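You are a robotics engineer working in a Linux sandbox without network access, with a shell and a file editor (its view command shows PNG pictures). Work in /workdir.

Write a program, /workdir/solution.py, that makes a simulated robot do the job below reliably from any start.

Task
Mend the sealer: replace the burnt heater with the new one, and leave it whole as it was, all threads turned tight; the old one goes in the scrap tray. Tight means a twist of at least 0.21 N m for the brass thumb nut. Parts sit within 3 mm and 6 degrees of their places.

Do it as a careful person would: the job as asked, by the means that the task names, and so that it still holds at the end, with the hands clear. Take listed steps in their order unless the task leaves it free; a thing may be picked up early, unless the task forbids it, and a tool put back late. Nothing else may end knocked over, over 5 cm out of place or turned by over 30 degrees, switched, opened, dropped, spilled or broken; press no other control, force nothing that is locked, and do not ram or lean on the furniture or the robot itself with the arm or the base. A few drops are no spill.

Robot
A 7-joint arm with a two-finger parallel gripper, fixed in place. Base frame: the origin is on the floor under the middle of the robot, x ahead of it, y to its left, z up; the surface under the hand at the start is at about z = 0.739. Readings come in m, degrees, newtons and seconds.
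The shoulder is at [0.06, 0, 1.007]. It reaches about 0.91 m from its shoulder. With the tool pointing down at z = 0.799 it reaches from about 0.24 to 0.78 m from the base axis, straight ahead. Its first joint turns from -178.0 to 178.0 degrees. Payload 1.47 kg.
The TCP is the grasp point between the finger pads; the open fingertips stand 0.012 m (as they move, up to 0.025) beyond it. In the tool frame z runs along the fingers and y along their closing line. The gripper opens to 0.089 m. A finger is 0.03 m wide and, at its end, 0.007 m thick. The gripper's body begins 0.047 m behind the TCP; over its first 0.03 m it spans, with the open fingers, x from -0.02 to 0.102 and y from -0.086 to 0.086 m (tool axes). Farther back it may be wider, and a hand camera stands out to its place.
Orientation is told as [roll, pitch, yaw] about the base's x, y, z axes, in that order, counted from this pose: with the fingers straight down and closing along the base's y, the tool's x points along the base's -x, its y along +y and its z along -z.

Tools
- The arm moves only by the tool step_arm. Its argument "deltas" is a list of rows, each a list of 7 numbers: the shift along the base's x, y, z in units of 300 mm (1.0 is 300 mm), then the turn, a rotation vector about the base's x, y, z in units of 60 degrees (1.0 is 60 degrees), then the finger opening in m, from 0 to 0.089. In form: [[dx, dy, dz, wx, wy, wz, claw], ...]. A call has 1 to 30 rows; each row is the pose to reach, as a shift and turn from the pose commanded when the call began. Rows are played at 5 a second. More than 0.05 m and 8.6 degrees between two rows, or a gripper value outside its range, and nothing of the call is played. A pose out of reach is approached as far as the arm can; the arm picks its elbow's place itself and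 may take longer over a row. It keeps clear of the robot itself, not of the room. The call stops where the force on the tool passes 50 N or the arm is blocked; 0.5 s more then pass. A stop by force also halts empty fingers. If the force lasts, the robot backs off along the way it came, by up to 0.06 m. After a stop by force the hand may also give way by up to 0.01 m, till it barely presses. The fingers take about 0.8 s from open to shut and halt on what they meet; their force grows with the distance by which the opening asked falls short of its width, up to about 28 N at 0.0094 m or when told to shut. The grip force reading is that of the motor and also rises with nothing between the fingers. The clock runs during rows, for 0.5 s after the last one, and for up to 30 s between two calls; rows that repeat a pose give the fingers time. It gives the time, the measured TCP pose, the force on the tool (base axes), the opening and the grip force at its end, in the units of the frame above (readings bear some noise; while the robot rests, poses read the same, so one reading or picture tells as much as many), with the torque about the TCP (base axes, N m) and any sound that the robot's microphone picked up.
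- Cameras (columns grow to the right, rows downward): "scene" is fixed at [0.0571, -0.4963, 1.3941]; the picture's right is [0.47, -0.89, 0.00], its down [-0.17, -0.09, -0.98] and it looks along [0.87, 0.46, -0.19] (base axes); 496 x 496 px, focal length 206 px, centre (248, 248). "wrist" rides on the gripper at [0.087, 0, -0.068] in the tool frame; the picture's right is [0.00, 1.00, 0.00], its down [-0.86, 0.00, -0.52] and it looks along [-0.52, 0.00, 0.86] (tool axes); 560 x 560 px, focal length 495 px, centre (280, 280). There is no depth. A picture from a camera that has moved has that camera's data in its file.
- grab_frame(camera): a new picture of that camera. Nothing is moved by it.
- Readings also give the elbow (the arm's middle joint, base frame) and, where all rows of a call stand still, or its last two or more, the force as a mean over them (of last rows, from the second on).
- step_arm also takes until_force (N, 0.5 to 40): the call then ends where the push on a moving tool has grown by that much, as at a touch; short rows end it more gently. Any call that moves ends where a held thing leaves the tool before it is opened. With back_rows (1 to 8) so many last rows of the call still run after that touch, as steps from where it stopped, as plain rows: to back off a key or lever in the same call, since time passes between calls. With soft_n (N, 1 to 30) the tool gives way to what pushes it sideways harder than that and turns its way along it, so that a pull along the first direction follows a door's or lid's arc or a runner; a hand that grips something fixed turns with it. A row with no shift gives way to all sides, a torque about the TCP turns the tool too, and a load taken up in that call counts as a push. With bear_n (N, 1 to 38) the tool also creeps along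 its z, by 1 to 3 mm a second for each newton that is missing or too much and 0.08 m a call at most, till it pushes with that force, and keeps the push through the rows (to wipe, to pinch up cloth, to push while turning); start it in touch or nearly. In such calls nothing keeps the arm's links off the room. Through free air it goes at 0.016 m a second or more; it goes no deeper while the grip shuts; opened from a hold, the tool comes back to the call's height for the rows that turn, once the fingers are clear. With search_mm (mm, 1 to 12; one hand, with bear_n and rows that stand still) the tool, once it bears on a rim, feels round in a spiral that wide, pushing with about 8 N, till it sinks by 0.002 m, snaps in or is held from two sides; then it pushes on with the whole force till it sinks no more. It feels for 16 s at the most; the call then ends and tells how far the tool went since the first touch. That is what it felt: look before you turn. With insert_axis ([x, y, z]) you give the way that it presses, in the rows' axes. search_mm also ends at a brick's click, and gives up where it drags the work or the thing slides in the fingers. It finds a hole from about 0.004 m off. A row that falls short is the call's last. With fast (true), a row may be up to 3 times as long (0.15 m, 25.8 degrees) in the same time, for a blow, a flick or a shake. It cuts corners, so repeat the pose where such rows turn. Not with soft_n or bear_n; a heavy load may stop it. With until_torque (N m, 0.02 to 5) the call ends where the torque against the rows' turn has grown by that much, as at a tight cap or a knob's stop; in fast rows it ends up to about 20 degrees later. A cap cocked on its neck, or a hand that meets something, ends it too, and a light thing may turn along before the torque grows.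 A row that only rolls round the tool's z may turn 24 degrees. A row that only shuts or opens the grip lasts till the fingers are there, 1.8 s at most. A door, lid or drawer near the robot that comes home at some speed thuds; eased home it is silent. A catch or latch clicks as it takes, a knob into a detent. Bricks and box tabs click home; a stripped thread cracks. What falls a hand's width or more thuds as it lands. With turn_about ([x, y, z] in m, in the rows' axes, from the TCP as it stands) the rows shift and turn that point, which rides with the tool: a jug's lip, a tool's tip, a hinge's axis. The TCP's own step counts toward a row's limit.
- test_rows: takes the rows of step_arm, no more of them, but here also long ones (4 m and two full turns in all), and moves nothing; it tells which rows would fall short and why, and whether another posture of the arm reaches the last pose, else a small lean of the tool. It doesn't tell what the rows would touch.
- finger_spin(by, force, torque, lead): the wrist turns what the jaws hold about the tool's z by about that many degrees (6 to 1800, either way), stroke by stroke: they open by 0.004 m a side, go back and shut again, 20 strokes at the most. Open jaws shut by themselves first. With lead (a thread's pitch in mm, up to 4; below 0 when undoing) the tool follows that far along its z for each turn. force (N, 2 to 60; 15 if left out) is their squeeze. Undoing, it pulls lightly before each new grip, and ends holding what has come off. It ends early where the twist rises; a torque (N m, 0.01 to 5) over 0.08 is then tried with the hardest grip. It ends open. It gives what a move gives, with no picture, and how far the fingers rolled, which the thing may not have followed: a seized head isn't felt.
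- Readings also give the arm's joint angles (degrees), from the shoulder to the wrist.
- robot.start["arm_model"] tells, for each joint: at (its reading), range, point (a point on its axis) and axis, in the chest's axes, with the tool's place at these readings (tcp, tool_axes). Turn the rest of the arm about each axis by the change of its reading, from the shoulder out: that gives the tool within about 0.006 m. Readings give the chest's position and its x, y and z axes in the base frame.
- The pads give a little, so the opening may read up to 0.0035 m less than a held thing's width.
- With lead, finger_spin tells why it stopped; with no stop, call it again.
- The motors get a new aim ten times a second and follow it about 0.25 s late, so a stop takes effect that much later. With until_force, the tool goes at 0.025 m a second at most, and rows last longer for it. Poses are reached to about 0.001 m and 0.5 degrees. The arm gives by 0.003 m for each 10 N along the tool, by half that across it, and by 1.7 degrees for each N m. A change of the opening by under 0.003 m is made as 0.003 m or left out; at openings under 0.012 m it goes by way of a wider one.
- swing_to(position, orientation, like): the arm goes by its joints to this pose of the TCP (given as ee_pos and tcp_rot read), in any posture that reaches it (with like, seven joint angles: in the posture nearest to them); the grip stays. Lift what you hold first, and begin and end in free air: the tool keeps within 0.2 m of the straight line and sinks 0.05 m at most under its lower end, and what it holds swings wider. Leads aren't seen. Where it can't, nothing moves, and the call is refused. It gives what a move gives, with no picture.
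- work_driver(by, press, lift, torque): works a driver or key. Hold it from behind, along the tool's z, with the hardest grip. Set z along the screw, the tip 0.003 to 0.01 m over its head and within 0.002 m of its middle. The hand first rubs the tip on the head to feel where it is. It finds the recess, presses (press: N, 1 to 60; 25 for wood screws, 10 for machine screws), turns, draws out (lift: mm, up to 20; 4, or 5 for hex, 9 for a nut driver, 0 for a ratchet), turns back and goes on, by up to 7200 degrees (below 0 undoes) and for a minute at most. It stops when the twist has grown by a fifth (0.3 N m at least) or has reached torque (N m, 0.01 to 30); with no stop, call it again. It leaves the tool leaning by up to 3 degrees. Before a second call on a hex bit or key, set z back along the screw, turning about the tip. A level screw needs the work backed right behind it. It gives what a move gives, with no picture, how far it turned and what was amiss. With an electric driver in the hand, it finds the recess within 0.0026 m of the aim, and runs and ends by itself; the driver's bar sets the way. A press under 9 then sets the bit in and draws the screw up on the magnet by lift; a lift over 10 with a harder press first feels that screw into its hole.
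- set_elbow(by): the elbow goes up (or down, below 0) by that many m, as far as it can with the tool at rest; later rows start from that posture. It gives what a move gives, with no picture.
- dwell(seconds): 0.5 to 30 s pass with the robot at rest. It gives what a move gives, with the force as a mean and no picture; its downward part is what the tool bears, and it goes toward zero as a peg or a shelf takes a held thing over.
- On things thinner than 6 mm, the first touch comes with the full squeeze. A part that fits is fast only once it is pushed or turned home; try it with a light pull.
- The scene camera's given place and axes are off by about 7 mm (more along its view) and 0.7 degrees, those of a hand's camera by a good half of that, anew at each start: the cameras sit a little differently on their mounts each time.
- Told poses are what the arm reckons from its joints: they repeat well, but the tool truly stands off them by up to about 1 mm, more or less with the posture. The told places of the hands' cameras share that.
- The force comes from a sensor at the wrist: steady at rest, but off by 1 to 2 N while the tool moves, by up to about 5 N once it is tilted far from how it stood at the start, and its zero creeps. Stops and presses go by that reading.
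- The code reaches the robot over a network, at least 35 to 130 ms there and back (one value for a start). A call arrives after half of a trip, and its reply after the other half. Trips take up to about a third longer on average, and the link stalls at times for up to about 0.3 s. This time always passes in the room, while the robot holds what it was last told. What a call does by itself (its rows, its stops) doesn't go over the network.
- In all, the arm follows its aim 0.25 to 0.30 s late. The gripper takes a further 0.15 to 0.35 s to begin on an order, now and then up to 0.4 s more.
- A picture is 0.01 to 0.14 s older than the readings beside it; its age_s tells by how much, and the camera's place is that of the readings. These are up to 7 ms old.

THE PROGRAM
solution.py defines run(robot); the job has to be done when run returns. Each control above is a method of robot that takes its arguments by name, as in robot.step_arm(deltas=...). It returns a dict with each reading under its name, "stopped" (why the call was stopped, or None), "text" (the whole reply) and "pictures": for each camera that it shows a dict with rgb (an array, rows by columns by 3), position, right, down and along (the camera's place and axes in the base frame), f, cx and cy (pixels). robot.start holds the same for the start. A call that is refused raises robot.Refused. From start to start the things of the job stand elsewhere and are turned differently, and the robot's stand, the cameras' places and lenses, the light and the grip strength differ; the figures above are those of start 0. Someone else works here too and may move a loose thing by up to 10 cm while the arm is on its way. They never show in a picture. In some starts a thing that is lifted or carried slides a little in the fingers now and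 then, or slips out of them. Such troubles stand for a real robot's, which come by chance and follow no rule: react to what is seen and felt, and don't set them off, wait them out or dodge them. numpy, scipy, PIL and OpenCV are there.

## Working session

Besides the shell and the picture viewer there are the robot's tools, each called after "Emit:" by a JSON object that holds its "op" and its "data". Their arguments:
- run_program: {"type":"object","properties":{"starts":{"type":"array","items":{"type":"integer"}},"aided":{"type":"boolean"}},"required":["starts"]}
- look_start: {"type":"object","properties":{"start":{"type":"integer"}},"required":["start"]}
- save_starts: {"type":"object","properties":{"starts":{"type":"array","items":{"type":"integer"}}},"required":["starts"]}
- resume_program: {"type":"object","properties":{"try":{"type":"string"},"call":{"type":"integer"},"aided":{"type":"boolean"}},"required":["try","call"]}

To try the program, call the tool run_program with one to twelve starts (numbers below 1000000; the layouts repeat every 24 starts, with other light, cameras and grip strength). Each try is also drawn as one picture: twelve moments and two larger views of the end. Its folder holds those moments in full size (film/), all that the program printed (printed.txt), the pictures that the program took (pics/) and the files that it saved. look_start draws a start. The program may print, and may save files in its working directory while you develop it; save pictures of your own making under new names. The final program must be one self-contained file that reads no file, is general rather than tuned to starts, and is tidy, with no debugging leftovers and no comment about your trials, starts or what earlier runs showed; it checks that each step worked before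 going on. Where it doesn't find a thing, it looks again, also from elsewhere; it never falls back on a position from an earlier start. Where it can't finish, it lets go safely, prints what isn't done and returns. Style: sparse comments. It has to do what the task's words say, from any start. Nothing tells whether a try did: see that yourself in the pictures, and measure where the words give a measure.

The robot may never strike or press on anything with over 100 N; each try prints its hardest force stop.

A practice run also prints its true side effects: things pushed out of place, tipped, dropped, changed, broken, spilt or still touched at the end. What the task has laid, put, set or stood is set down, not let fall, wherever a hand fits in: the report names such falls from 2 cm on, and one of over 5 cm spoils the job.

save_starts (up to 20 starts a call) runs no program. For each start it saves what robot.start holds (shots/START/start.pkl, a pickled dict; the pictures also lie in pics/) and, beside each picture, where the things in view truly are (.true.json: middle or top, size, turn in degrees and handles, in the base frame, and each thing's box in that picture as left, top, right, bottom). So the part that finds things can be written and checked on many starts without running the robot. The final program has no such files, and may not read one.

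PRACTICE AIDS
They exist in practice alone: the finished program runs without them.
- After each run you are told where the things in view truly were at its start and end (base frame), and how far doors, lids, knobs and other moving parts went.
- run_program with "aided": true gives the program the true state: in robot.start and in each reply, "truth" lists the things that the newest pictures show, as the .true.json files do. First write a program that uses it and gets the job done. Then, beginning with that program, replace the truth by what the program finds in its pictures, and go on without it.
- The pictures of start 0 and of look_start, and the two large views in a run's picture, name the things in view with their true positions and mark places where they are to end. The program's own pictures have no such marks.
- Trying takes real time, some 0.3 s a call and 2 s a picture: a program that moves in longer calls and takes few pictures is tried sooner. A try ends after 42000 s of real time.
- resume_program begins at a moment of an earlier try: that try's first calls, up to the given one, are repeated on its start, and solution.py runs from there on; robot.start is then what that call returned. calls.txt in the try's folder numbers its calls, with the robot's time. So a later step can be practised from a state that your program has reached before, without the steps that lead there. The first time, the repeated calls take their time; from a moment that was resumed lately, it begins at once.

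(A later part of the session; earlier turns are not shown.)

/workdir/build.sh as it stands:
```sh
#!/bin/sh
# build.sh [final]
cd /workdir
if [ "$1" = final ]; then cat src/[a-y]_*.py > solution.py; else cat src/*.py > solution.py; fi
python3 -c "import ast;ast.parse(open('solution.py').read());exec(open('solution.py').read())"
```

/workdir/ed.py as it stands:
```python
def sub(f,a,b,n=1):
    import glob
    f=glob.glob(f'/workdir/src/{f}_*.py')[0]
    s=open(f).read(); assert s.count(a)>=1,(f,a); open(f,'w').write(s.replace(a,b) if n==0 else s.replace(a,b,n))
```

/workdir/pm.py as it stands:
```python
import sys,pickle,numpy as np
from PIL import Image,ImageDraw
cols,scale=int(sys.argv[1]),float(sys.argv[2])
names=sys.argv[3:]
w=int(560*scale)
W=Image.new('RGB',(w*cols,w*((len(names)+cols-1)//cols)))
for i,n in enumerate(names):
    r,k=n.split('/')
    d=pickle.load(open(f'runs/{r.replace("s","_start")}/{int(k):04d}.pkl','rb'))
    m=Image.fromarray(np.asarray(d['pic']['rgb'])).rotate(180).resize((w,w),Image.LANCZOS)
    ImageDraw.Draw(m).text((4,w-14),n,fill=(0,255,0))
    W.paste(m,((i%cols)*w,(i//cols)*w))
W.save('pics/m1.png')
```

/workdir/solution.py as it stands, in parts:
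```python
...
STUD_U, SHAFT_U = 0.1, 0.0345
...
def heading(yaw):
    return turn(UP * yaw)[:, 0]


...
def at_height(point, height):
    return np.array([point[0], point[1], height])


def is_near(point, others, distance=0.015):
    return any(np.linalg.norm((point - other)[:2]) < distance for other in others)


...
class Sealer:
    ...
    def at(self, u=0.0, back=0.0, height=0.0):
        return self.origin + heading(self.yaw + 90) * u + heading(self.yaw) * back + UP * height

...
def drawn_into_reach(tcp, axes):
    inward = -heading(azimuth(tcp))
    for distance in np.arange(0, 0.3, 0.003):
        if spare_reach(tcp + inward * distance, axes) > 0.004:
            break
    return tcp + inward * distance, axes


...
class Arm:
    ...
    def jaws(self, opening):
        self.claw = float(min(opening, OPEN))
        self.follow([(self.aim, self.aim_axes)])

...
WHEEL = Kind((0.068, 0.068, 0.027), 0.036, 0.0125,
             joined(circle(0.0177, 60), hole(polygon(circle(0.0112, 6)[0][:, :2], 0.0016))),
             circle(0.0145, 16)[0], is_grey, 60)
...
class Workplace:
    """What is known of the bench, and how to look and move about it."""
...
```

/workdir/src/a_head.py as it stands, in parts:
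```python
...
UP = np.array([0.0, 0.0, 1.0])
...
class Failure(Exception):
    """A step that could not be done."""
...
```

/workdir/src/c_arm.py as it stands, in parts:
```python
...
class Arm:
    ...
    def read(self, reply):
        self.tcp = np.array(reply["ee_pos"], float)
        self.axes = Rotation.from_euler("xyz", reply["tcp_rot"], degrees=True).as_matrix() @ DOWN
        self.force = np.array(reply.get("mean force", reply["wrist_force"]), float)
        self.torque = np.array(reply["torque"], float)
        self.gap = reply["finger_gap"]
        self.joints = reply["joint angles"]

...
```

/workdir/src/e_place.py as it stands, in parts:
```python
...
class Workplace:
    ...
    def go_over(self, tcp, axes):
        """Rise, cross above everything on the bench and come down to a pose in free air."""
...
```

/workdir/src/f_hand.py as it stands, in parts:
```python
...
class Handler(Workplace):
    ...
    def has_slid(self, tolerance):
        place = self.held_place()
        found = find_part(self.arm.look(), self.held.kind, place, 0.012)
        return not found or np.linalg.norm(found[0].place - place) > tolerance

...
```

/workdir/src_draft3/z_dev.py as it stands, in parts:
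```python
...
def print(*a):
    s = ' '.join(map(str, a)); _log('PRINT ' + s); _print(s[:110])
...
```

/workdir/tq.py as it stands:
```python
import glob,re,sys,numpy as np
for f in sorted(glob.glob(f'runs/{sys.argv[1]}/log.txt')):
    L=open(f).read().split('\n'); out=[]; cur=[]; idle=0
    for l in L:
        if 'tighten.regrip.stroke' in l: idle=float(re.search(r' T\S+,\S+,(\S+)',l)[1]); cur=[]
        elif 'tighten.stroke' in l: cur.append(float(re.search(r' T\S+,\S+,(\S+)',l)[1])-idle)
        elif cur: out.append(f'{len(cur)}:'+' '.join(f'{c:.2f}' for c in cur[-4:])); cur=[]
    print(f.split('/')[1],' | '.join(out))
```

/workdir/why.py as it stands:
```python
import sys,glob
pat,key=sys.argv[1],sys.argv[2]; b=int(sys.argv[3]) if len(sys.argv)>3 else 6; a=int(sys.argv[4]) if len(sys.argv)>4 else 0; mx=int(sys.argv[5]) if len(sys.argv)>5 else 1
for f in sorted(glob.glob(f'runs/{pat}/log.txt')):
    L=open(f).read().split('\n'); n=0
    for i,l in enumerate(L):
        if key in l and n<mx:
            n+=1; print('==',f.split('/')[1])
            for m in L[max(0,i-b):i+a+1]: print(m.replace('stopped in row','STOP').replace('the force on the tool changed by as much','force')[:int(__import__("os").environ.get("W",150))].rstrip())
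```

Emit:
{"op": "run_program", "data": {"starts": [117,120,121,122,123,124,125,126,127,128,129,130]}}

```text
start 117: the program ran to its end; ended at 962 s after 481 calls; force stops 0; side effects: none; picture: runs/023_start117/film.png
truly, at the start (base frame, m): insulating washer middle [0.653, 0.232, 0.78], turned -52.0 degrees; insulating washer middle [0.696, 0.178, 0.78], turned -52.0 degrees; heater middle [0.567, 0.117, 0.746], turned 160.0 degrees; heater middle [0.696, 0.178, 0.796], turned -52.0 degrees; knurled fin wheel middle [0.653, 0.232, 0.82], turned -52.0 degrees; knurled fin wheel middle [0.696, 0.178, 0.82], turned -52.0 degrees; bronze wheel collar middle [0.653, 0.232, 0.84], turned -52.0 degrees; bronze wheel collar middle [0.696, 0.178, 0.84], turned -52.0 degrees; bearing bridge middle [0.675, 0.205, 0.852], turned -52.0 degrees; brass thumb nut middle [0.613, 0.284, 0.864], turned -52.0 degrees; brass thumb nut middle [0.737, 0.127, 0.864], turned -52.0 degrees; burnt heater middle [0.653, 0.232, 0.796], turned -52.0 degrees; scrap tray top [0.6, 0.605, 0.739], turned -52.0 degrees
truly, at the end (base frame, m): knurled fin wheel middle [0.653, 0.232, 0.82], turned -52.0 degrees; knurled fin wheel middle [0.696, 0.178, 0.82], turned -52.0 degrees; bearing bridge middle [0.675, 0.206, 0.852], turned -52.0 degrees; brass thumb nut middle [0.613, 0.284, 0.864], turned -10.0 degrees; brass thumb nut middle [0.737, 0.127, 0.864], turned -26.0 degrees; burnt heater middle [0.596, 0.601, 0.75], turned 34.0 degrees; scrap tray top [0.6, 0.605, 0.739], turned -52.0 degrees
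The sealer is mended.

start 120: the program ran to its end; ended at 916 s after 484 calls; force stops 0; side effects: none; picture: runs/023_start120/film.png
truly, at the start (base frame, m): insulating washer middle [0.682, -0.063, 0.785], turned -77.0 degrees; insulating washer middle [0.698, -0.13, 0.785], turned -77.0 degrees; heater middle [0.714, 0.131, 0.751], turned -47.0 degrees; heater middle [0.698, -0.13, 0.801], turned -77.0 degrees; knurled fin wheel middle [0.682, -0.063, 0.825], turned -77.0 degrees; knurled fin wheel middle [0.698, -0.13, 0.825], turned -77.0 degrees; bronze wheel collar middle [0.682, -0.063, 0.845], turned -77.0 degrees; bronze wheel collar middle [0.698, -0.13, 0.845], turned -77.0 degrees; bearing bridge middle [0.69, -0.096, 0.857], turned -77.0 degrees; brass thumb nut middle [0.667, 0.001, 0.869], turned -77.0 degrees; brass thumb nut middle [0.713, -0.194, 0.869], turned -77.0 degrees; burnt heater middle [0.682, -0.063, 0.801], turned -77.0 degrees; scrap tray top [0.793, 0.298, 0.744], turned -77.0 degrees
truly, at the end (base frame, m): insulating washer middle [0.698, -0.13, 0.785], turned -77.0 degrees; heater middle [0.683, -0.062, 0.801], turned -62.0 degrees; heater middle [0.698, -0.13, 0.801], turned -77.0 degrees; knurled fin wheel middle [0.682, -0.062, 0.825], turned -76.0 degrees; knurled fin wheel middle [0.698, -0.13, 0.825], turned -77.0 degrees; bearing bridge middle [0.691, -0.096, 0.857], turned -77.0 degrees; brass thumb nut middle [0.713, -0.194, 0.869], turned -54.0 degrees; burnt heater middle [0.794, 0.298, 0.755], turned 3.0 degrees; scrap tray top [0.793, 0.298, 0.744], turned -77.0 degrees
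The sealer is mended.

start 121: the program ran to its end; ended at 949 s after 487 calls; force stops 0; side effects: none; picture: runs/023_start121/film.png
truly, at the start (base frame, m): heater middle [0.363, -0.384, 0.752], turned -130.0 degrees; knurled fin wheel middle [0.44, -0.472, 0.826], turned -131.0 degrees; knurled fin wheel middle [0.394, -0.524, 0.826], turned -131.0 degrees; bearing bridge middle [0.417, -0.498, 0.858], turned -131.0 degrees; brass thumb nut middle [0.483, -0.423, 0.87], turned -131.0 degrees; brass thumb nut middle [0.351, -0.573, 0.87], turned -131.0 degrees; scrap tray top [0.798, -0.354, 0.745], turned -131.0 degrees
truly, at the end (base frame, m): knurled fin wheel middle [0.44, -0.472, 0.826], turned -131.0 degrees; knurled fin wheel middle [0.394, -0.524, 0.826], turned -131.0 degrees; bearing bridge middle [0.417, -0.498, 0.858], turned -131.0 degrees; brass thumb nut middle [0.483, -0.423, 0.87], turned -103.0 degrees; brass thumb nut middle [0.351, -0.573, 0.87], turned -129.0 degrees; burnt heater middle [0.798, -0.354, 0.756], turned -56.0 degrees; scrap tray top [0.798, -0.354, 0.745], turned -131.0 degrees
Trying again: the new heater left no room for the fingers
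The sealer is mended.

start 122: the program ran to its end; ended at 983 s after 511 calls; force stops 0; side effects: none; picture: runs/023_start122/film.png
truly, at the start (base frame, m): insulating washer middle [0.592, 0.368, 0.784], turned -41.0 degrees; insulating washer middle [0.644, 0.323, 0.784], turned -41.0 degrees; heater middle [0.297, 0.494, 0.75], turned -172.0 degrees; heater middle [0.644, 0.323, 0.8], turned -41.0 degrees; knurled fin wheel middle [0.592, 0.368, 0.825], turned -41.0 degrees; knurled fin wheel middle [0.644, 0.323, 0.825], turned -41.0 degrees; bronze wheel collar middle [0.592, 0.368, 0.844], turned -41.0 degrees; bronze wheel collar middle [0.644, 0.323, 0.844], turned -41.0 degrees; bearing bridge middle [0.618, 0.346, 0.856], turned -41.0 degrees; brass thumb nut middle [0.542, 0.411, 0.869], turned -41.0 degrees; brass thumb nut middle [0.694, 0.281, 0.869], turned -41.0 degrees; burnt heater middle [0.592, 0.368, 0.8], turned -41.0 degrees; scrap tray top [0.469, 0.725, 0.743], turned -41.0 degrees
truly, at the end (base frame, m): knurled fin wheel middle [0.592, 0.368, 0.825], turned -41.0 degrees; knurled fin wheel middle [0.644, 0.323, 0.825], turned -41.0 degrees; bearing bridge middle [0.619, 0.346, 0.856], turned -41.0 degrees; brass thumb nut middle [0.542, 0.411, 0.869], turned -8.0 degrees; brass thumb nut middle [0.694, 0.281, 0.869], turned -12.0 degrees; burnt heater middle [0.467, 0.721, 0.754], turned 28.0 degrees; scrap tray top [0.469, 0.725, 0.743], turned -41.0 degrees
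Trying again: the wheel did not come off
Trying again: a move was stopped (stopped in row 5: the held thing left the tool; the commanded pose is now th
The sealer is mended.

start 123: the program ran to its end; ended at 938 s after 477 calls; force stops 0; side effects: none; picture: runs/023_start123/film.png
truly, at the start (base frame, m): insulating washer middle [0.671, -0.126, 0.788], turned -89.0 degrees; insulating washer middle [0.672, -0.195, 0.788], turned -89.0 degrees; heater middle [0.607, 0.042, 0.754], turned 150.0 degrees; heater middle [0.672, -0.194, 0.804], turned -89.0 degrees; knurled fin wheel middle [0.671, -0.126, 0.828], turned -89.0 degrees; knurled fin wheel middle [0.672, -0.195, 0.828], turned -89.0 degrees; bronze wheel collar middle [0.671, -0.126, 0.848], turned -89.0 degrees; bronze wheel collar middle [0.672, -0.195, 0.848], turned -89.0 degrees; bearing bridge middle [0.671, -0.16, 0.86], turned -89.0 degrees; brass thumb nut middle [0.67, -0.06, 0.872], turned -89.0 degrees; brass thumb nut middle [0.672, -0.26, 0.872], turned -89.0 degrees; burnt heater middle [0.671, -0.125, 0.804], turned -89.0 degrees; scrap tray top [0.858, 0.202, 0.747], turned -89.0 degrees
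truly, at the end (base frame, m): heater middle [0.671, -0.126, 0.804], turned 165.0 degrees; heater middle [0.672, -0.194, 0.804], turned -89.0 degrees; knurled fin wheel middle [0.671, -0.126, 0.828], turned -89.0 degrees; knurled fin wheel middle [0.672, -0.195, 0.828], turned -89.0 degrees; bearing bridge middle [0.671, -0.16, 0.86], turned -89.0 degrees; brass thumb nut middle [0.67, -0.06, 0.872], turned -64.0 degrees; brass thumb nut middle [0.672, -0.26, 0.872], turned -60.0 degrees; burnt heater middle [0.858, 0.202, 0.758], turned 0.0 degrees; scrap tray top [0.858, 0.202, 0.747], turned -89.0 degrees
The sealer is mended.

start 124: the program ran to its end; ended at 892 s after 494 calls; force stops 0; side effects: none; picture: runs/023_start124/film.png
truly, at the start (base frame, m): insulating washer middle [0.646, -0.144, 0.787], turned -86.0 degrees; insulating washer middle [0.651, -0.213, 0.787], turned -86.0 degrees; heater middle [0.515, 0.101, 0.753], turned 56.0 degrees; heater middle [0.651, -0.213, 0.803], turned -86.0 degrees; knurled fin wheel middle [0.646, -0.144, 0.827], turned -86.0 degrees; knurled fin wheel middle [0.651, -0.213, 0.827], turned -86.0 degrees; bronze wheel collar middle [0.646, -0.144, 0.847], turned -86.0 degrees; bronze wheel collar middle [0.651, -0.213, 0.847], turned -86.0 degrees; bearing bridge middle [0.648, -0.179, 0.859], turned -86.0 degrees; brass thumb nut middle [0.641, -0.079, 0.871], turned -86.0 degrees; brass thumb nut middle [0.656, -0.278, 0.871], turned -86.0 degrees; burnt heater middle [0.646, -0.144, 0.803], turned -86.0 degrees; scrap tray top [0.81, 0.195, 0.746], turned -86.0 degrees
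truly, at the end (base frame, m): knurled fin wheel middle [0.646, -0.144, 0.827], turned -86.0 degrees; knurled fin wheel middle [0.651, -0.213, 0.827], turned -86.0 degrees; bearing bridge middle [0.648, -0.179, 0.859], turned -86.0 degrees; brass thumb nut middle [0.641, -0.079, 0.871], turned -98.0 degrees; burnt heater middle [0.811, 0.195, 0.757], turned 4.0 degrees; scrap tray top [0.81, 0.195, 0.746], turned -86.0 degrees
The sealer is mended.

start 125: the program ran to its end; ended at 1145 s after 521 calls; force stops 0; side effects: none; picture: runs/023_start125/film.png
truly, at the start (base frame, m): insulating washer middle [0.669, 0.274, 0.783], turned -45.0 degrees; insulating washer middle [0.718, 0.226, 0.783], turned -45.0 degrees; heater middle [0.563, 0.244, 0.749], turned -91.0 degrees; heater middle [0.718, 0.226, 0.799], turned -45.0 degrees; knurled fin wheel middle [0.669, 0.274, 0.824], turned -45.0 degrees; knurled fin wheel middle [0.718, 0.226, 0.824], turned -45.0 degrees; bronze wheel collar middle [0.669, 0.274, 0.843], turned -45.0 degrees; bronze wheel collar middle [0.718, 0.226, 0.843], turned -45.0 degrees; bearing bridge middle [0.694, 0.25, 0.855], turned -45.0 degrees; brass thumb nut middle [0.622, 0.32, 0.868], turned -45.0 degrees; brass thumb nut middle [0.765, 0.18, 0.868], turned -45.0 degrees; burnt heater middle [0.669, 0.274, 0.799], turned -45.0 degrees; scrap tray top [0.497, 0.41, 0.742], turned -170.0 degrees; scrap tray middle [0.497, 0.41, 0.753], turned -170.0 degrees
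truly, at the end (base frame, m): knurled fin wheel middle [0.669, 0.274, 0.824], turned -44.0 degrees; knurled fin wheel middle [0.718, 0.226, 0.824], turned -45.0 degrees; bearing bridge middle [0.693, 0.25, 0.855], turned -45.0 degrees; brass thumb nut middle [0.622, 0.32, 0.868], turned -3.0 degrees; brass thumb nut middle [0.765, 0.18, 0.868], turned 47.0 degrees; burnt heater middle [0.498, 0.406, 0.753], turned -50.0 degrees; scrap tray top [0.497, 0.41, 0.742], turned -170.0 degrees; scrap tray middle [0.497, 0.41, 0.753], turned -170.0 degrees
Trying again: a move was stopped (stopped in row 1: the held thing left the tool; the commanded pose is now th
Trying again: a move was stopped (stopped in row 3: the held thing left the tool; the commanded pose is now th
The sealer is mended.

start 126: the program ran to its end; ended at 911 s after 482 calls; force stops 0; side effects: none; picture: runs/023_start126/film.png
truly, at the start (base frame, m): insulating washer middle [0.65, -0.224, 0.79], turned -91.0 degrees; insulating washer middle [0.649, -0.293, 0.79], turned -91.0 degrees; heater middle [0.712, -0.06, 0.756], turned -22.0 degrees; heater middle [0.649, -0.293, 0.806], turned -91.0 degrees; knurled fin wheel middle [0.65, -0.224, 0.831], turned -91.0 degrees; knurled fin wheel middle [0.649, -0.293, 0.831], turned -91.0 degrees; bronze wheel collar middle [0.65, -0.224, 0.85], turned -91.0 degrees; bronze wheel collar middle [0.649, -0.293, 0.85], turned -91.0 degrees; bearing bridge middle [0.649, -0.258, 0.862], turned -91.0 degrees; brass thumb nut middle [0.651, -0.158, 0.875], turned -91.0 degrees; brass thumb nut middle [0.648, -0.358, 0.875], turned -91.0 degrees; burnt heater middle [0.65, -0.224, 0.806], turned -91.0 degrees; scrap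 tray top [0.844, 0.099, 0.749], turned -91.0 degrees
truly, at the end (base frame, m): insulating washer middle [0.65, -0.224, 0.79], turned -91.0 degrees; insulating washer middle [0.649, -0.293, 0.79], turned -91.0 degrees; heater middle [0.65, -0.224, 0.806], turned -37.0 degrees; heater middle [0.649, -0.293, 0.806], turned -91.0 degrees; knurled fin wheel middle [0.65, -0.224, 0.831], turned -92.0 degrees; knurled fin wheel middle [0.649, -0.293, 0.831], turned -91.0 degrees; bearing bridge middle [0.649, -0.259, 0.862], turned -91.0 degrees; brass thumb nut middle [0.651, -0.158, 0.875], turned -54.0 degrees; brass thumb nut middle [0.648, -0.358, 0.875], turned -68.0 degrees; burnt heater middle [0.844, 0.1, 0.76], turned -13.0 degrees; scrap tray top [0.844, 0.099, 0.749], turned -91.0 degrees
The sealer is mended.

start 127: the program ran to its end; ended at 1114 s after 512 calls; force stops 0; side effects: none; picture: runs/023_start127/film.png
truly, at the start (base frame, m): insulating washer middle [0.629, -0.311, 0.783], turned -99.0 degrees; insulating washer middle [0.618, -0.379, 0.783], turned -99.0 degrees; heater middle [0.666, -0.046, 0.749], turned -3.0 degrees; heater middle [0.618, -0.379, 0.799], turned -99.0 degrees; knurled fin wheel middle [0.629, -0.311, 0.823], turned -99.0 degrees; knurled fin wheel middle [0.618, -0.379, 0.823], turned -99.0 degrees; bronze wheel collar middle [0.629, -0.311, 0.843], turned -99.0 degrees; bronze wheel collar middle [0.618, -0.379, 0.843], turned -99.0 degrees; bearing bridge middle [0.623, -0.345, 0.855], turned -99.0 degrees; brass thumb nut middle [0.639, -0.247, 0.867], turned -99.0 degrees; brass thumb nut middle [0.608, -0.444, 0.867], turned -99.0 degrees; burnt heater middle [0.629,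 -0.311, 0.799], turned -99.0 degrees; scrap tray top [0.866, -0.019, 0.742], turned -99.0 degrees
truly, at the end (base frame, m): insulating washer middle [0.629, -0.311, 0.783], turned -99.0 degrees; insulating washer middle [0.618, -0.379, 0.783], turned -99.0 degrees; knurled fin wheel middle [0.629, -0.311, 0.823], turned -99.0 degrees; knurled fin wheel middle [0.618, -0.379, 0.823], turned -99.0 degrees; bearing bridge middle [0.623, -0.345, 0.855], turned -99.0 degrees; brass thumb nut middle [0.639, -0.247, 0.867], turned -66.0 degrees; brass thumb nut middle [0.608, -0.444, 0.867], turned -56.0 degrees; burnt heater middle [0.851, -0.017, 0.753], turned -9.0 degrees; scrap tray top [0.866, -0.019, 0.742], turned -99.0 degrees
Trying again: a move was stopped (stopped in row 6: the held thing left the tool; the commanded pose is now th
The sealer is mended.

start 128: the program ran to its end; ended at 961 s after 484 calls; force stops 0; side effects: none; picture: runs/023_start128/film.png
truly, at the start (base frame, m): heater middle [0.238, -0.472, 0.745], turned 96.0 degrees; knurled fin wheel middle [0.264, -0.597, 0.819], turned -143.0 degrees; knurled fin wheel middle [0.209, -0.639, 0.819], turned -143.0 degrees; bearing bridge middle [0.236, -0.618, 0.851], turned -143.0 degrees; brass thumb nut middle [0.316, -0.557, 0.863], turned -143.0 degrees; brass thumb nut middle [0.157, -0.679, 0.863], turned -143.0 degrees; scrap tray top [0.638, -0.551, 0.738], turned -143.0 degrees
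truly, at the end (base frame, m): knurled fin wheel middle [0.264, -0.597, 0.819], turned -143.0 degrees; knurled fin wheel middle [0.209, -0.639, 0.819], turned -143.0 degrees; bearing bridge middle [0.237, -0.618, 0.851], turned -143.0 degrees; brass thumb nut middle [0.316, -0.557, 0.863], turned -105.0 degrees; brass thumb nut middle [0.157, -0.679, 0.863], turned -118.0 degrees; burnt heater middle [0.638, -0.549, 0.749], turned -63.0 degrees; scrap tray top [0.638, -0.551, 0.738], turned -143.0 degrees
The sealer is mended.

start 129: the program ran to its end; ended at 1084 s after 521 calls; force stops 0; side effects: none; picture: runs/023_start129/film.png
truly, at the start (base frame, m): insulating washer middle [0.452, -0.517, 0.792], turned -125.0 degrees; insulating washer middle [0.412, -0.573, 0.792], turned -125.0 degrees; heater middle [0.543, -0.338, 0.758], turned -94.0 degrees; heater middle [0.412, -0.573, 0.808], turned -125.0 degrees; knurled fin wheel middle [0.452, -0.517, 0.833], turned -125.0 degrees; knurled fin wheel middle [0.412, -0.573, 0.833], turned -125.0 degrees; bronze wheel collar middle [0.452, -0.517, 0.852], turned -125.0 degrees; bronze wheel collar middle [0.412, -0.573, 0.852], turned -125.0 degrees; bearing bridge middle [0.432, -0.545, 0.864], turned -125.0 degrees; brass thumb nut middle [0.49, -0.463, 0.877], turned -125.0 degrees; brass thumb nut middle [0.374, -0.627, 0.877], turned -125.0 degrees; burnt heater middle [0.452, -0.517, 0.808], turned -125.0 degrees; scrap tray top [0.795, -0.361, 0.751], turned -125.0 degrees
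truly, at the end (base frame, m): knurled fin wheel middle [0.452, -0.517, 0.833], turned -125.0 degrees; knurled fin wheel middle [0.412, -0.573, 0.833], turned -125.0 degrees; bearing bridge middle [0.432, -0.545, 0.864], turned -125.0 degrees; brass thumb nut middle [0.49, -0.463, 0.877], turned -82.0 degrees; brass thumb nut middle [0.374, -0.627, 0.877], turned -62.0 degrees; burnt heater middle [0.794, -0.361, 0.762], turned -35.0 degrees; scrap tray top [0.795, -0.361, 0.751], turned -125.0 degrees
Trying again: a move was stopped (stopped in row 12: the held thing left the tool; the commanded pose is now t
The sealer is mended.

start 130: the program ran to its end; ended at 964 s after 517 calls; force stops 0; side effects: none; picture: runs/023_start130/film.png
truly, at the start (base frame, m): insulating washer middle [0.661, 0.167, 0.789], turned -58.0 degrees; insulating washer middle [0.698, 0.109, 0.789], turned -58.0 degrees; heater middle [0.553, 0.339, 0.755], turned 62.0 degrees; heater middle [0.698, 0.109, 0.805], turned -58.0 degrees; knurled fin wheel middle [0.661, 0.167, 0.83], turned -58.0 degrees; knurled fin wheel middle [0.698, 0.109, 0.83], turned -58.0 degrees; bronze wheel collar middle [0.661, 0.167, 0.849], turned -58.0 degrees; bronze wheel collar middle [0.698, 0.109, 0.849], turned -58.0 degrees; bearing bridge middle [0.679, 0.138, 0.861], turned -58.0 degrees; brass thumb nut middle [0.626, 0.222, 0.874], turned -58.0 degrees; brass thumb nut middle [0.733, 0.053, 0.874], turned -58.0 degrees; burnt heater middle [0.661, 0.167, 0.805], turned -58.0 degrees; scrap tray top [0.647, 0.544, 0.748], turned -58.0 degrees
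truly, at the end (base frame, m): knurled fin wheel middle [0.661, 0.167, 0.83], turned -58.0 degrees; knurled fin wheel middle [0.698, 0.109, 0.83], turned -58.0 degrees; bearing bridge middle [0.679, 0.138, 0.861], turned -58.0 degrees; brass thumb nut middle [0.626, 0.222, 0.874], turned -29.0 degrees; brass thumb nut middle [0.733, 0.053, 0.874], turned -32.0 degrees; burnt heater middle [0.647, 0.542, 0.759], turned 29.0 degrees; scrap tray top [0.647, 0.544, 0.748], turned -58.0 degrees
Trying again: a move was stopped (stopped in row 4: the held thing left the tool; the commanded pose is now th
Trying again: the new heater slid in the fingers
The sealer is mended.
```

```bash
cd /workdir; cat runs/02*/log.txt | grep -o 'heard: [a-z, ]*' | sed 's/ stopped.*//' | sort | uniq -c; W=140 python3 why.py '023_start127' 'PRINT Trying' 3 22 1 | sed -E 's/ T-?[0-9.,-]+ / /; s/ q[-0-9,]+//'; python3 tq.py '02[23]_*' | awk '{print $1, $5, $NF}' | tr '\n' ';'
```

```text
      5 heard: thud
== 023_start127
265 t576 fit.slide_on.go_over p278.2,-3.2,185.7 r-0.1,-0.1,80.9 F0.2,-0.6,0.2 g0.0 heard: thud STOP
266 t577 back_off p278.4,-3.2,185.8 r-0.1,-0.1,80.9 F0.1,-0.1,0.1 g0.0
267 t578 back_off p278.4,-3.2,185.7 r-0.1,-0.1,80.9 F0.1,-0.2,0.2 g0.0
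PRINT Trying again: a move was stopped (STOP 6: the held thing left the tool; the commanded pose is now the measured one)
268 t582 fit.take_stock.find_again.locate.search.look_at.go_over p276.8,-19.3,221.9 r0.0,25.1,173.3 F0.3,-0.3,-0.3 g88.8 q
269 LOOK fit.take_stock.find_again.locate.search.look_at new heater
   FIND 0.83 [ -9.9 -21.5  -4.6] y0.0
270 t587 fit.take.pick_up.go_over p301.3,-10.5,88.6 r0.2,-0.1,81.2 F0.2,-0.1,0.1 g88.8
271 LOOK fit.take.pick_up.sight new heater
   FIND 0.78 [-0.8 -0.   0. ] y0.0
272 t588 fit.take.pick_up.reach_down.travel p302.1,-11.1,54.3 r0.2,0.0,81.2 F0.2,-0.1,0.0 g70.8
273 t591 fit.take.pick_up.reach_down p302.1,-10.9,29.1 r0.2,0.0,81.2 F0.0,0.0,0.2 g70.8
274 t593 fit.take.pick_up.close_on.jaws p302.1,-11.0,29.1 r0.2,-0.1,81.2 F0.0,0.3,0.1 g54.8
275 LOOK fit.take.pick_up.sight new heater
   FIND 0.77 [ 1.   0.2 -0. ] y0.0
276 t594 fit.take.pick_up.travel p301.9,-10.7,59.2 r0.2,0.0,81.2 F0.1,-0.1,-1.7 g54.8
277 t598 fit.slide_on.go_over p36.0,-0.7,165.1 r0.2,-0.1,81.2 F0.4,0.0,-1.4 g54.8
278 LOOK fit.slide_on.has_slid new heater
   FIND 0.75 [-0.  -0.3 -0. ] y0.0
279 t599 fit.slide_on.travel p36.0,-0.1,155.1 r0.2,-0.1,81.2 F-0.0,-0.1,-1.5 g54.8
280 t606 fit.slide_on p35.6,-0.0,119.7 r0.1,-0.1,81.2 F-0.1,-0.2,-1.5 g54.8
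281 t612 fit.slide_on p35.5,0.5,83.7 r0.2,0.0,81.2 F-0.7,-0.3,-1.3 g54.8
282 t615 fit.slide_on p35.7,0.5,78.9 r0.1,-0.1,81.2 F0.1,-0.3,0.4 g54.8  STOP 8: force as
283 t616 fit.let_go.jaws p35.7,0.5,78.9 r0.1,-0.1,81.2 F0.2,-0.1,0.5 g68.4
284 t618 fit.check_seated.rise.travel p35.5,-0.4,178.1 r0.1,-0.1,81.2 F0.1,-0.0,0.1 g68.4
285 t620 fit.check_seated.jaws p35.4,-0.4,178.2 r0.1,-0.1,81.2 F0.0,0.1,0.1 g88.8
022_start101 0.42 0.42;022_start106 0.41 0.47;022_start108 0.44 0.34;022_start109 0.42 0.40;022_start111 0.40 0.46;022_start113 0.45 0.40;022_start114 0.46 0.39;022_start115 0.41 0.39;022_start116 0.41 0.41;022_start117  022_start117;022_start118 0.45 0.37;022_start119 0.47 0.40;023_start117 0.39 0.37;023_start120 0.38 0.39;023_start121 | 0.35;023_start122 0.44 0.38;023_start123 | 0.40;023_start124 0.42 0.40;023_start125 0.41 0.41;023_start126 0.37 0.39;023_start127 0.54 0.35;023_start128 0.47 0.43;023_start129 0.43 0.42;023_start130 0.46 0.39;
```

```bash
cd /workdir && grep -n -E '^[0-9]+ (t[0-9]+|LOOK) scrap' -A0 runs/023_start127/log.txt | tail -16 | grep -v '^--' | sed -E 's/ q[-0-9,]+//; s/^[0-9]+://' | cut -c1-150; grep -A1 'LOOK scrap' runs/023_start127/log.txt | tail -9 | cut -c1-100; python3 tq.py '023_start12[137]'; python3 pm.py 3 0.7 $(grep 'LOOK scrap' runs/023_start127/log.txt | tail -3 | awk '{print "023s127/"$1}')
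```

```text
245 LOOK scrap.take.pick_up.sight burnt heater
246 t539 scrap.take.pick_up.travel p-236.7,-201.1,58.0 r0.1,24.9,81.2 F-0.0,0.4,-0.5 T0.09,0.04,-0.01 g54.8  
247 t545 scrap.go_over p359.8,186.3,157.5 r-0.1,25.4,-178.8 F-0.3,-0.3,0.1 T0.04,0.02,0.02 g54.8  
248 t546 scrap.go_over p358.8,185.1,152.2 r-0.1,24.9,-178.9 F0.2,-0.2,-2.0 T-0.03,-0.03,0.01 g54.8  
249 LOOK scrap.sight scrap tray
250 t549 scrap.set_down.go_over p359.5,180.7,72.2 r0.3,25.2,171.5 F0.3,-0.2,-1.7 T-0.05,-0.02,0.00 g54.8  
251 LOOK scrap.set_down.has_slid burnt heater
252 t551 scrap.set_down p358.8,181.0,47.9 r0.3,25.2,171.5 F0.1,-0.3,-1.8 T-0.01,-0.03,0.02 g54.8  
253 t555 scrap.set_down p359.0,181.2,37.4 r0.2,25.0,171.5 F0.1,0.1,-0.7 T0.00,-0.02,0.00 g54.8  stopped in row 16: the force on the tool changed by as
254 t556 scrap.set_down.let_go.jaws p359.0,181.2,37.4 r0.2,25.0,171.5 F0.2,-0.3,-0.2 T-0.02,-0.03,0.01 g61.2  
255 t557 scrap.set_down.travel p359.1,180.8,82.9 r0.2,25.0,171.5 F0.1,-0.1,-0.4 T-0.01,-0.01,0.00 g61.2  
256 t561 scrap.look_at.go_over p355.4,155.8,229.6 r0.0,30.1,178.4 F0.2,-0.2,-0.2 T-0.03,-0.02,0.00 g88.8  
257 LOOK scrap.look_at burnt heater
--
249 LOOK scrap.sight scrap tray
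   FIND 0.47 [0.7 0.  0.3] y81.2
--
251 LOOK scrap.set_down.has_slid burnt heater
   FIND 0.38 [-7.5  0.2 -3.5] y0.0
--
257 LOOK scrap.look_at burnt heater
   FIND 0.72 [-2.8  2.6 -1.6] y81.1 | 0.18 [-71.8 174.4 -41.6] y130.3
023_start121 3:0.22 0.38 0.46 | 7:0.26 0.33 0.36 0.35
023_start123 3:0.36 0.38 0.40 | 7:0.29 0.34 0.37 0.40
023_start127 11:0.38 0.18 0.42 0.54 | 12:0.30 0.32 0.35 0.35
```

View /workdir/pics/m1.png

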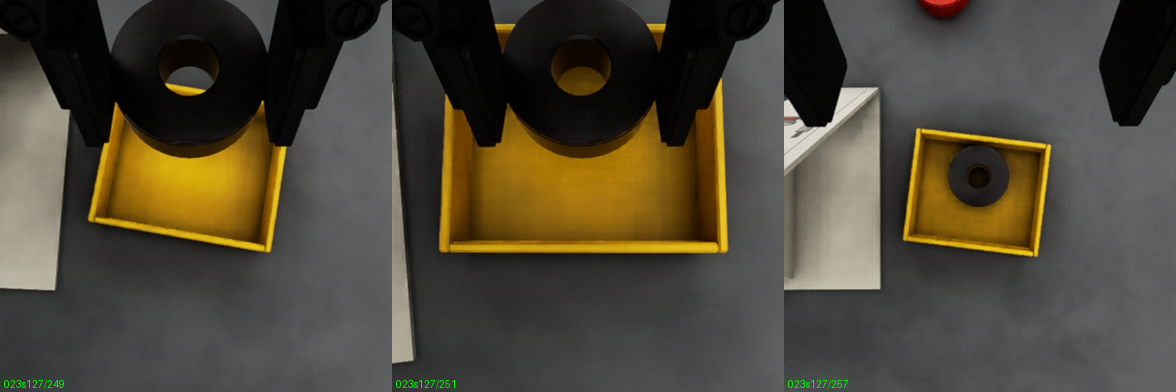

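```bash
cd /workdir && python3 - <<'E'
from ed import sub
sub('f','''        if self.has_slid(0.0013 + 0.0005 * part.slides):
            part.slides += 1
            raise Failure(f"the {part.name} slid in the fingers")
''','''        self.check_hold(0.0013)
''')
sub('f','''    def set_down(self''','''    def check_hold(self, tolerance):
        part = self.held
        if self.has_slid(tolerance + 0.0005 * part.slides):
            part.slides += 1
            raise Failure(f"the {part.name} slid in the fingers")

    def set_down(self''')
sub('g','''        self.set_down(best, slack=0.007)
''','''        self.go_over(best.tcp + UP * 0.04, best.axes)
        self.check_hold(0.003)
        self.set_down(best, slack=0.007)
''')
E
cat > slips.py <<'E'
import glob,re,sys
for f in sorted(glob.glob(f'runs/{sys.argv[1]}/log.txt')):
    L=open(f).read().split('\n')
    for i,l in enumerate(L):
        if 'left the tool' in l and not l.startswith('PRINT'):
            w=l.split(); g=next(x for x in L[i::-1] if 'close_on' in x).split()
            look=next((x for x in L[i:] if 'LOOK' in x),'? ? ? ?').split(' ',3)[3]
            j=next((k for k in range(i,len(L)) if 'close_on' in L[k] or 'tip_down.jaws' in L[k]),None)
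            n=L[j].split() if j else ['']*4
            print(f.split('/')[1].replace('_start','s'),look[:11],w[2].replace('lay_aside.set_down.','').replace('lift_off.',''),f'+{int(w[1][1:])-int(g[1][1:])}s',re.sub(r'\.\d','',w[3]),'->',re.sub(r'\.\d','',n[3]),'ASKEW' if 'lay_out' in n[2] else '')
E
python3 slips.py '02*'
```

```text
021s107 right thumb remove.go_over +9s p-105,-9,186 -> p-99,0,157 
021s107 wheel fit.slide_on.go_over +3s p200,-202,184 -> p191,-200,38 
021s112 wheel fit.take_stock.lay_aside.set_down +14s p240,-199,52 -> p240,-198,38 
021s112 bridge fit.take.pick_up.travel +2s p0,-180,56 -> p-0,-180,26 
022s109 bridge remove.go_over +5s p-20,-160,169 -> p35,0,125 
022s109 new heater fit.take.pick_up.travel +2s p-43,119,58 -> p-39,125,27 
022s113 collar remove.go_over +5s p259,-1,186 -> p34,-0,111 
022s113 wheel fit.slide_on.go_over +4s p164,-139,195 -> p224,-242,38 
022s113 collar fit.take.pick_up.travel +1s p245,-7,58 -> p247,-11,26 
022s114 wheel remove.draw_off.pull +3s p34,0,159 -> p34,0,111 
022s119 wheel remove.go_over +7s p219,-0,196 -> p34,-0,78 
023s122 wheel remove.draw_off.pull +2s p34,-0,137 -> p34,-0,111 
023s122 new heater fit.slide_on.go_over +3s p339,-97,184 -> p340,-88,28 
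023s125 right thumb remove.go_over +9s p-101,-2,179 -> p-97,0,158 
023s125 collar fit.take.pick_up.travel +2s p21,-159,57 -> p20,-180,26 
023s127 new heater fit.slide_on.go_over +3s p278,-3,185 -> p302,-11,29 
023s129 bridge remove.go_over +6s p0,-180,65 -> p34,-0,125 
023s130 new heater fit.slide_on.go_over +3s p238,0,183 -> p230,-3,28 
```

```bash
cd /workdir && cat harness/drop.py | head -70
```

```text
# ---- harness: let a part fall, then get it back ----
_TN={'left thumb nut':'brass thumb nut','right thumb nut':'brass thumb nut','bridge':'bearing bridge','collar':'bronze wheel collar','wheel':'knurled fin wheel','burnt heater':'burnt heater','new heater':'heater'}
def _truth(job, part, tag):
    S = job.sealer; M = np.array([heading(S.yaw + 90), heading(S.yaw), UP])
    for cam in ('scene', 'wrist'):
        r = job.arm.robot.grab_frame(camera=cam)
        ts = [t for t in r.get('truth') or [] if t['name'] == _TN[part.name] and t['centre'][2] < S.origin[2] + 0.055]
        if ts: break
    _log(f'TRUTH {tag} {part.name} ' + str([(np.round(M @ (t['centre'] - S.origin) * 1000).tolist(), t['tilt']) for t in ts]))
    return ts
def _run(robot):
    job = Repair(robot); arm = job.arm
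    job.attempt(job.prepare, tries=3)
    rng = np.random.default_rng(int(abs(job.sealer.origin[0]) * 1e6))
    out = []
    def get(part):
        if job.hold: job.lay_aside()
        if part.lost: job.find_again(part)
        job.take(part, {0: 0.0})
    def drop(part, lo, hi):
        get(part)
        job.rise(0.09)
        arm.travel(arm.aim, turn(heading(hand_yaw(arm.aim_axes)) * rng.uniform(20, 50)) @ arm.aim_axes if part.kind is BRIDGE else hand_axes(hand_yaw(arm.aim_axes), rng.uniform(lo, hi) + 30 * (part.kind is BURNT)), rest=1)
        job.rise(rng.uniform(0.1, 0.16))
        part.place, part.lost, job.hold = job.held_place(), True, None
        arm.jaws(0.08); robot.dwell(seconds=3)
    for step in job.steps()[:NSTEPS]:
        job.attempt(*step[1:])
    if NSTEPS == 5: job.attempt(job.remove, job.old)
    for name in ORDER:
        part = [p for p in job.parts if p.name == name][0]
        if part.lost: continue
        try:
            job.attempt(drop, part, *TILT, tries=3)
            out.append(name[:6] + str([t['tilt'] for t in _truth(job, part, 'fell')]))
            job.attempt(get, part, tries=3)
            out[-1] += str([t['tilt'] for t in _truth(job, part, 'held')])
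            job.attempt(job.remove, part)
        except Failure as e:
            out.append(str(e))
    _print(*out)
```

```bash
cd /workdir && cat > harness/drop2.py <<'E'

# ---- harness: let parts fall over the sealer during the job ----
_TN={'left thumb nut':'brass thumb nut','right thumb nut':'brass thumb nut','bridge':'bearing bridge','collar':'bronze wheel collar','wheel':'knurled fin wheel','burnt heater':'burnt heater','new heater':'heater'}
_go = Workplace.go_over
_H = dict(rng=None, done=set())
def _go_over(job, tcp, axes):
    arm, S = job.arm, job.sealer
    if job.hold and sys._getframe(1).f_code.co_name in ('set_down', 'slide_on'):
        if _H['rng'] is None: _H['rng'] = np.random.default_rng(int(abs(S.origin[0]) * 1e6) + SEED)
        rng = _H['rng']; M = np.array([heading(S.yaw + 90), heading(S.yaw), UP])
        part = job.held; key = (part.name, sys._getframe(1).f_code.co_name)
        pts = [arm.aim + (tcp - arm.aim) * t for t in np.linspace(0, 1, 60)]
        pts = [p for p in pts if abs((M @ (p - S.origin))[0]) < .15 and abs((M @ (p - S.origin))[1]) < .065 and np.linalg.norm((p - part.seat)[:2]) > .01]
        if pts and key not in _H['done']:
            _H['done'].add(key)
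            if rng.random() < CHANCE:
                p = at_height(pts[rng.integers(len(pts))], S.origin[2] + (.196 if part.kind is WHEEL else .186))
                _go(job, *drawn_into_reach(p, arm.aim_axes))
                arm.jaws(arm.gap + .012); arm.robot.dwell(seconds=2); arm.jaws(0.0)
                ts = []
                for cam in ('scene', 'wrist'):
                    ts += [t for t in arm.robot.grab_frame(camera=cam).get('truth') or [] if t['name'] == _TN[part.name]]
                ts = {(*np.round(M @ (t['centre'] - S.origin) * 1000).astype(int).tolist(), t['tilt']) for t in ts if np.linalg.norm((t['centre'] - S.at(-SHAFT_U))[:2]) > .004 and not any(is_near(t['centre'], [o.place], .005) for o in job.nuts if o is not part)}
                print(f'DROP {part.name} {key[1]} at {np.round(M @ (p - S.origin) * 1000)[:2]} -> {ts}')
                raise Failure('-')
    _go(job, tcp, axes)
Workplace.go_over = _go_over
E
./build.sh && cat harness/drop2.py >> solution.py && echo "SEED=0; CHANCE=0.3" >> solution.py
```

```text
(no output)
```

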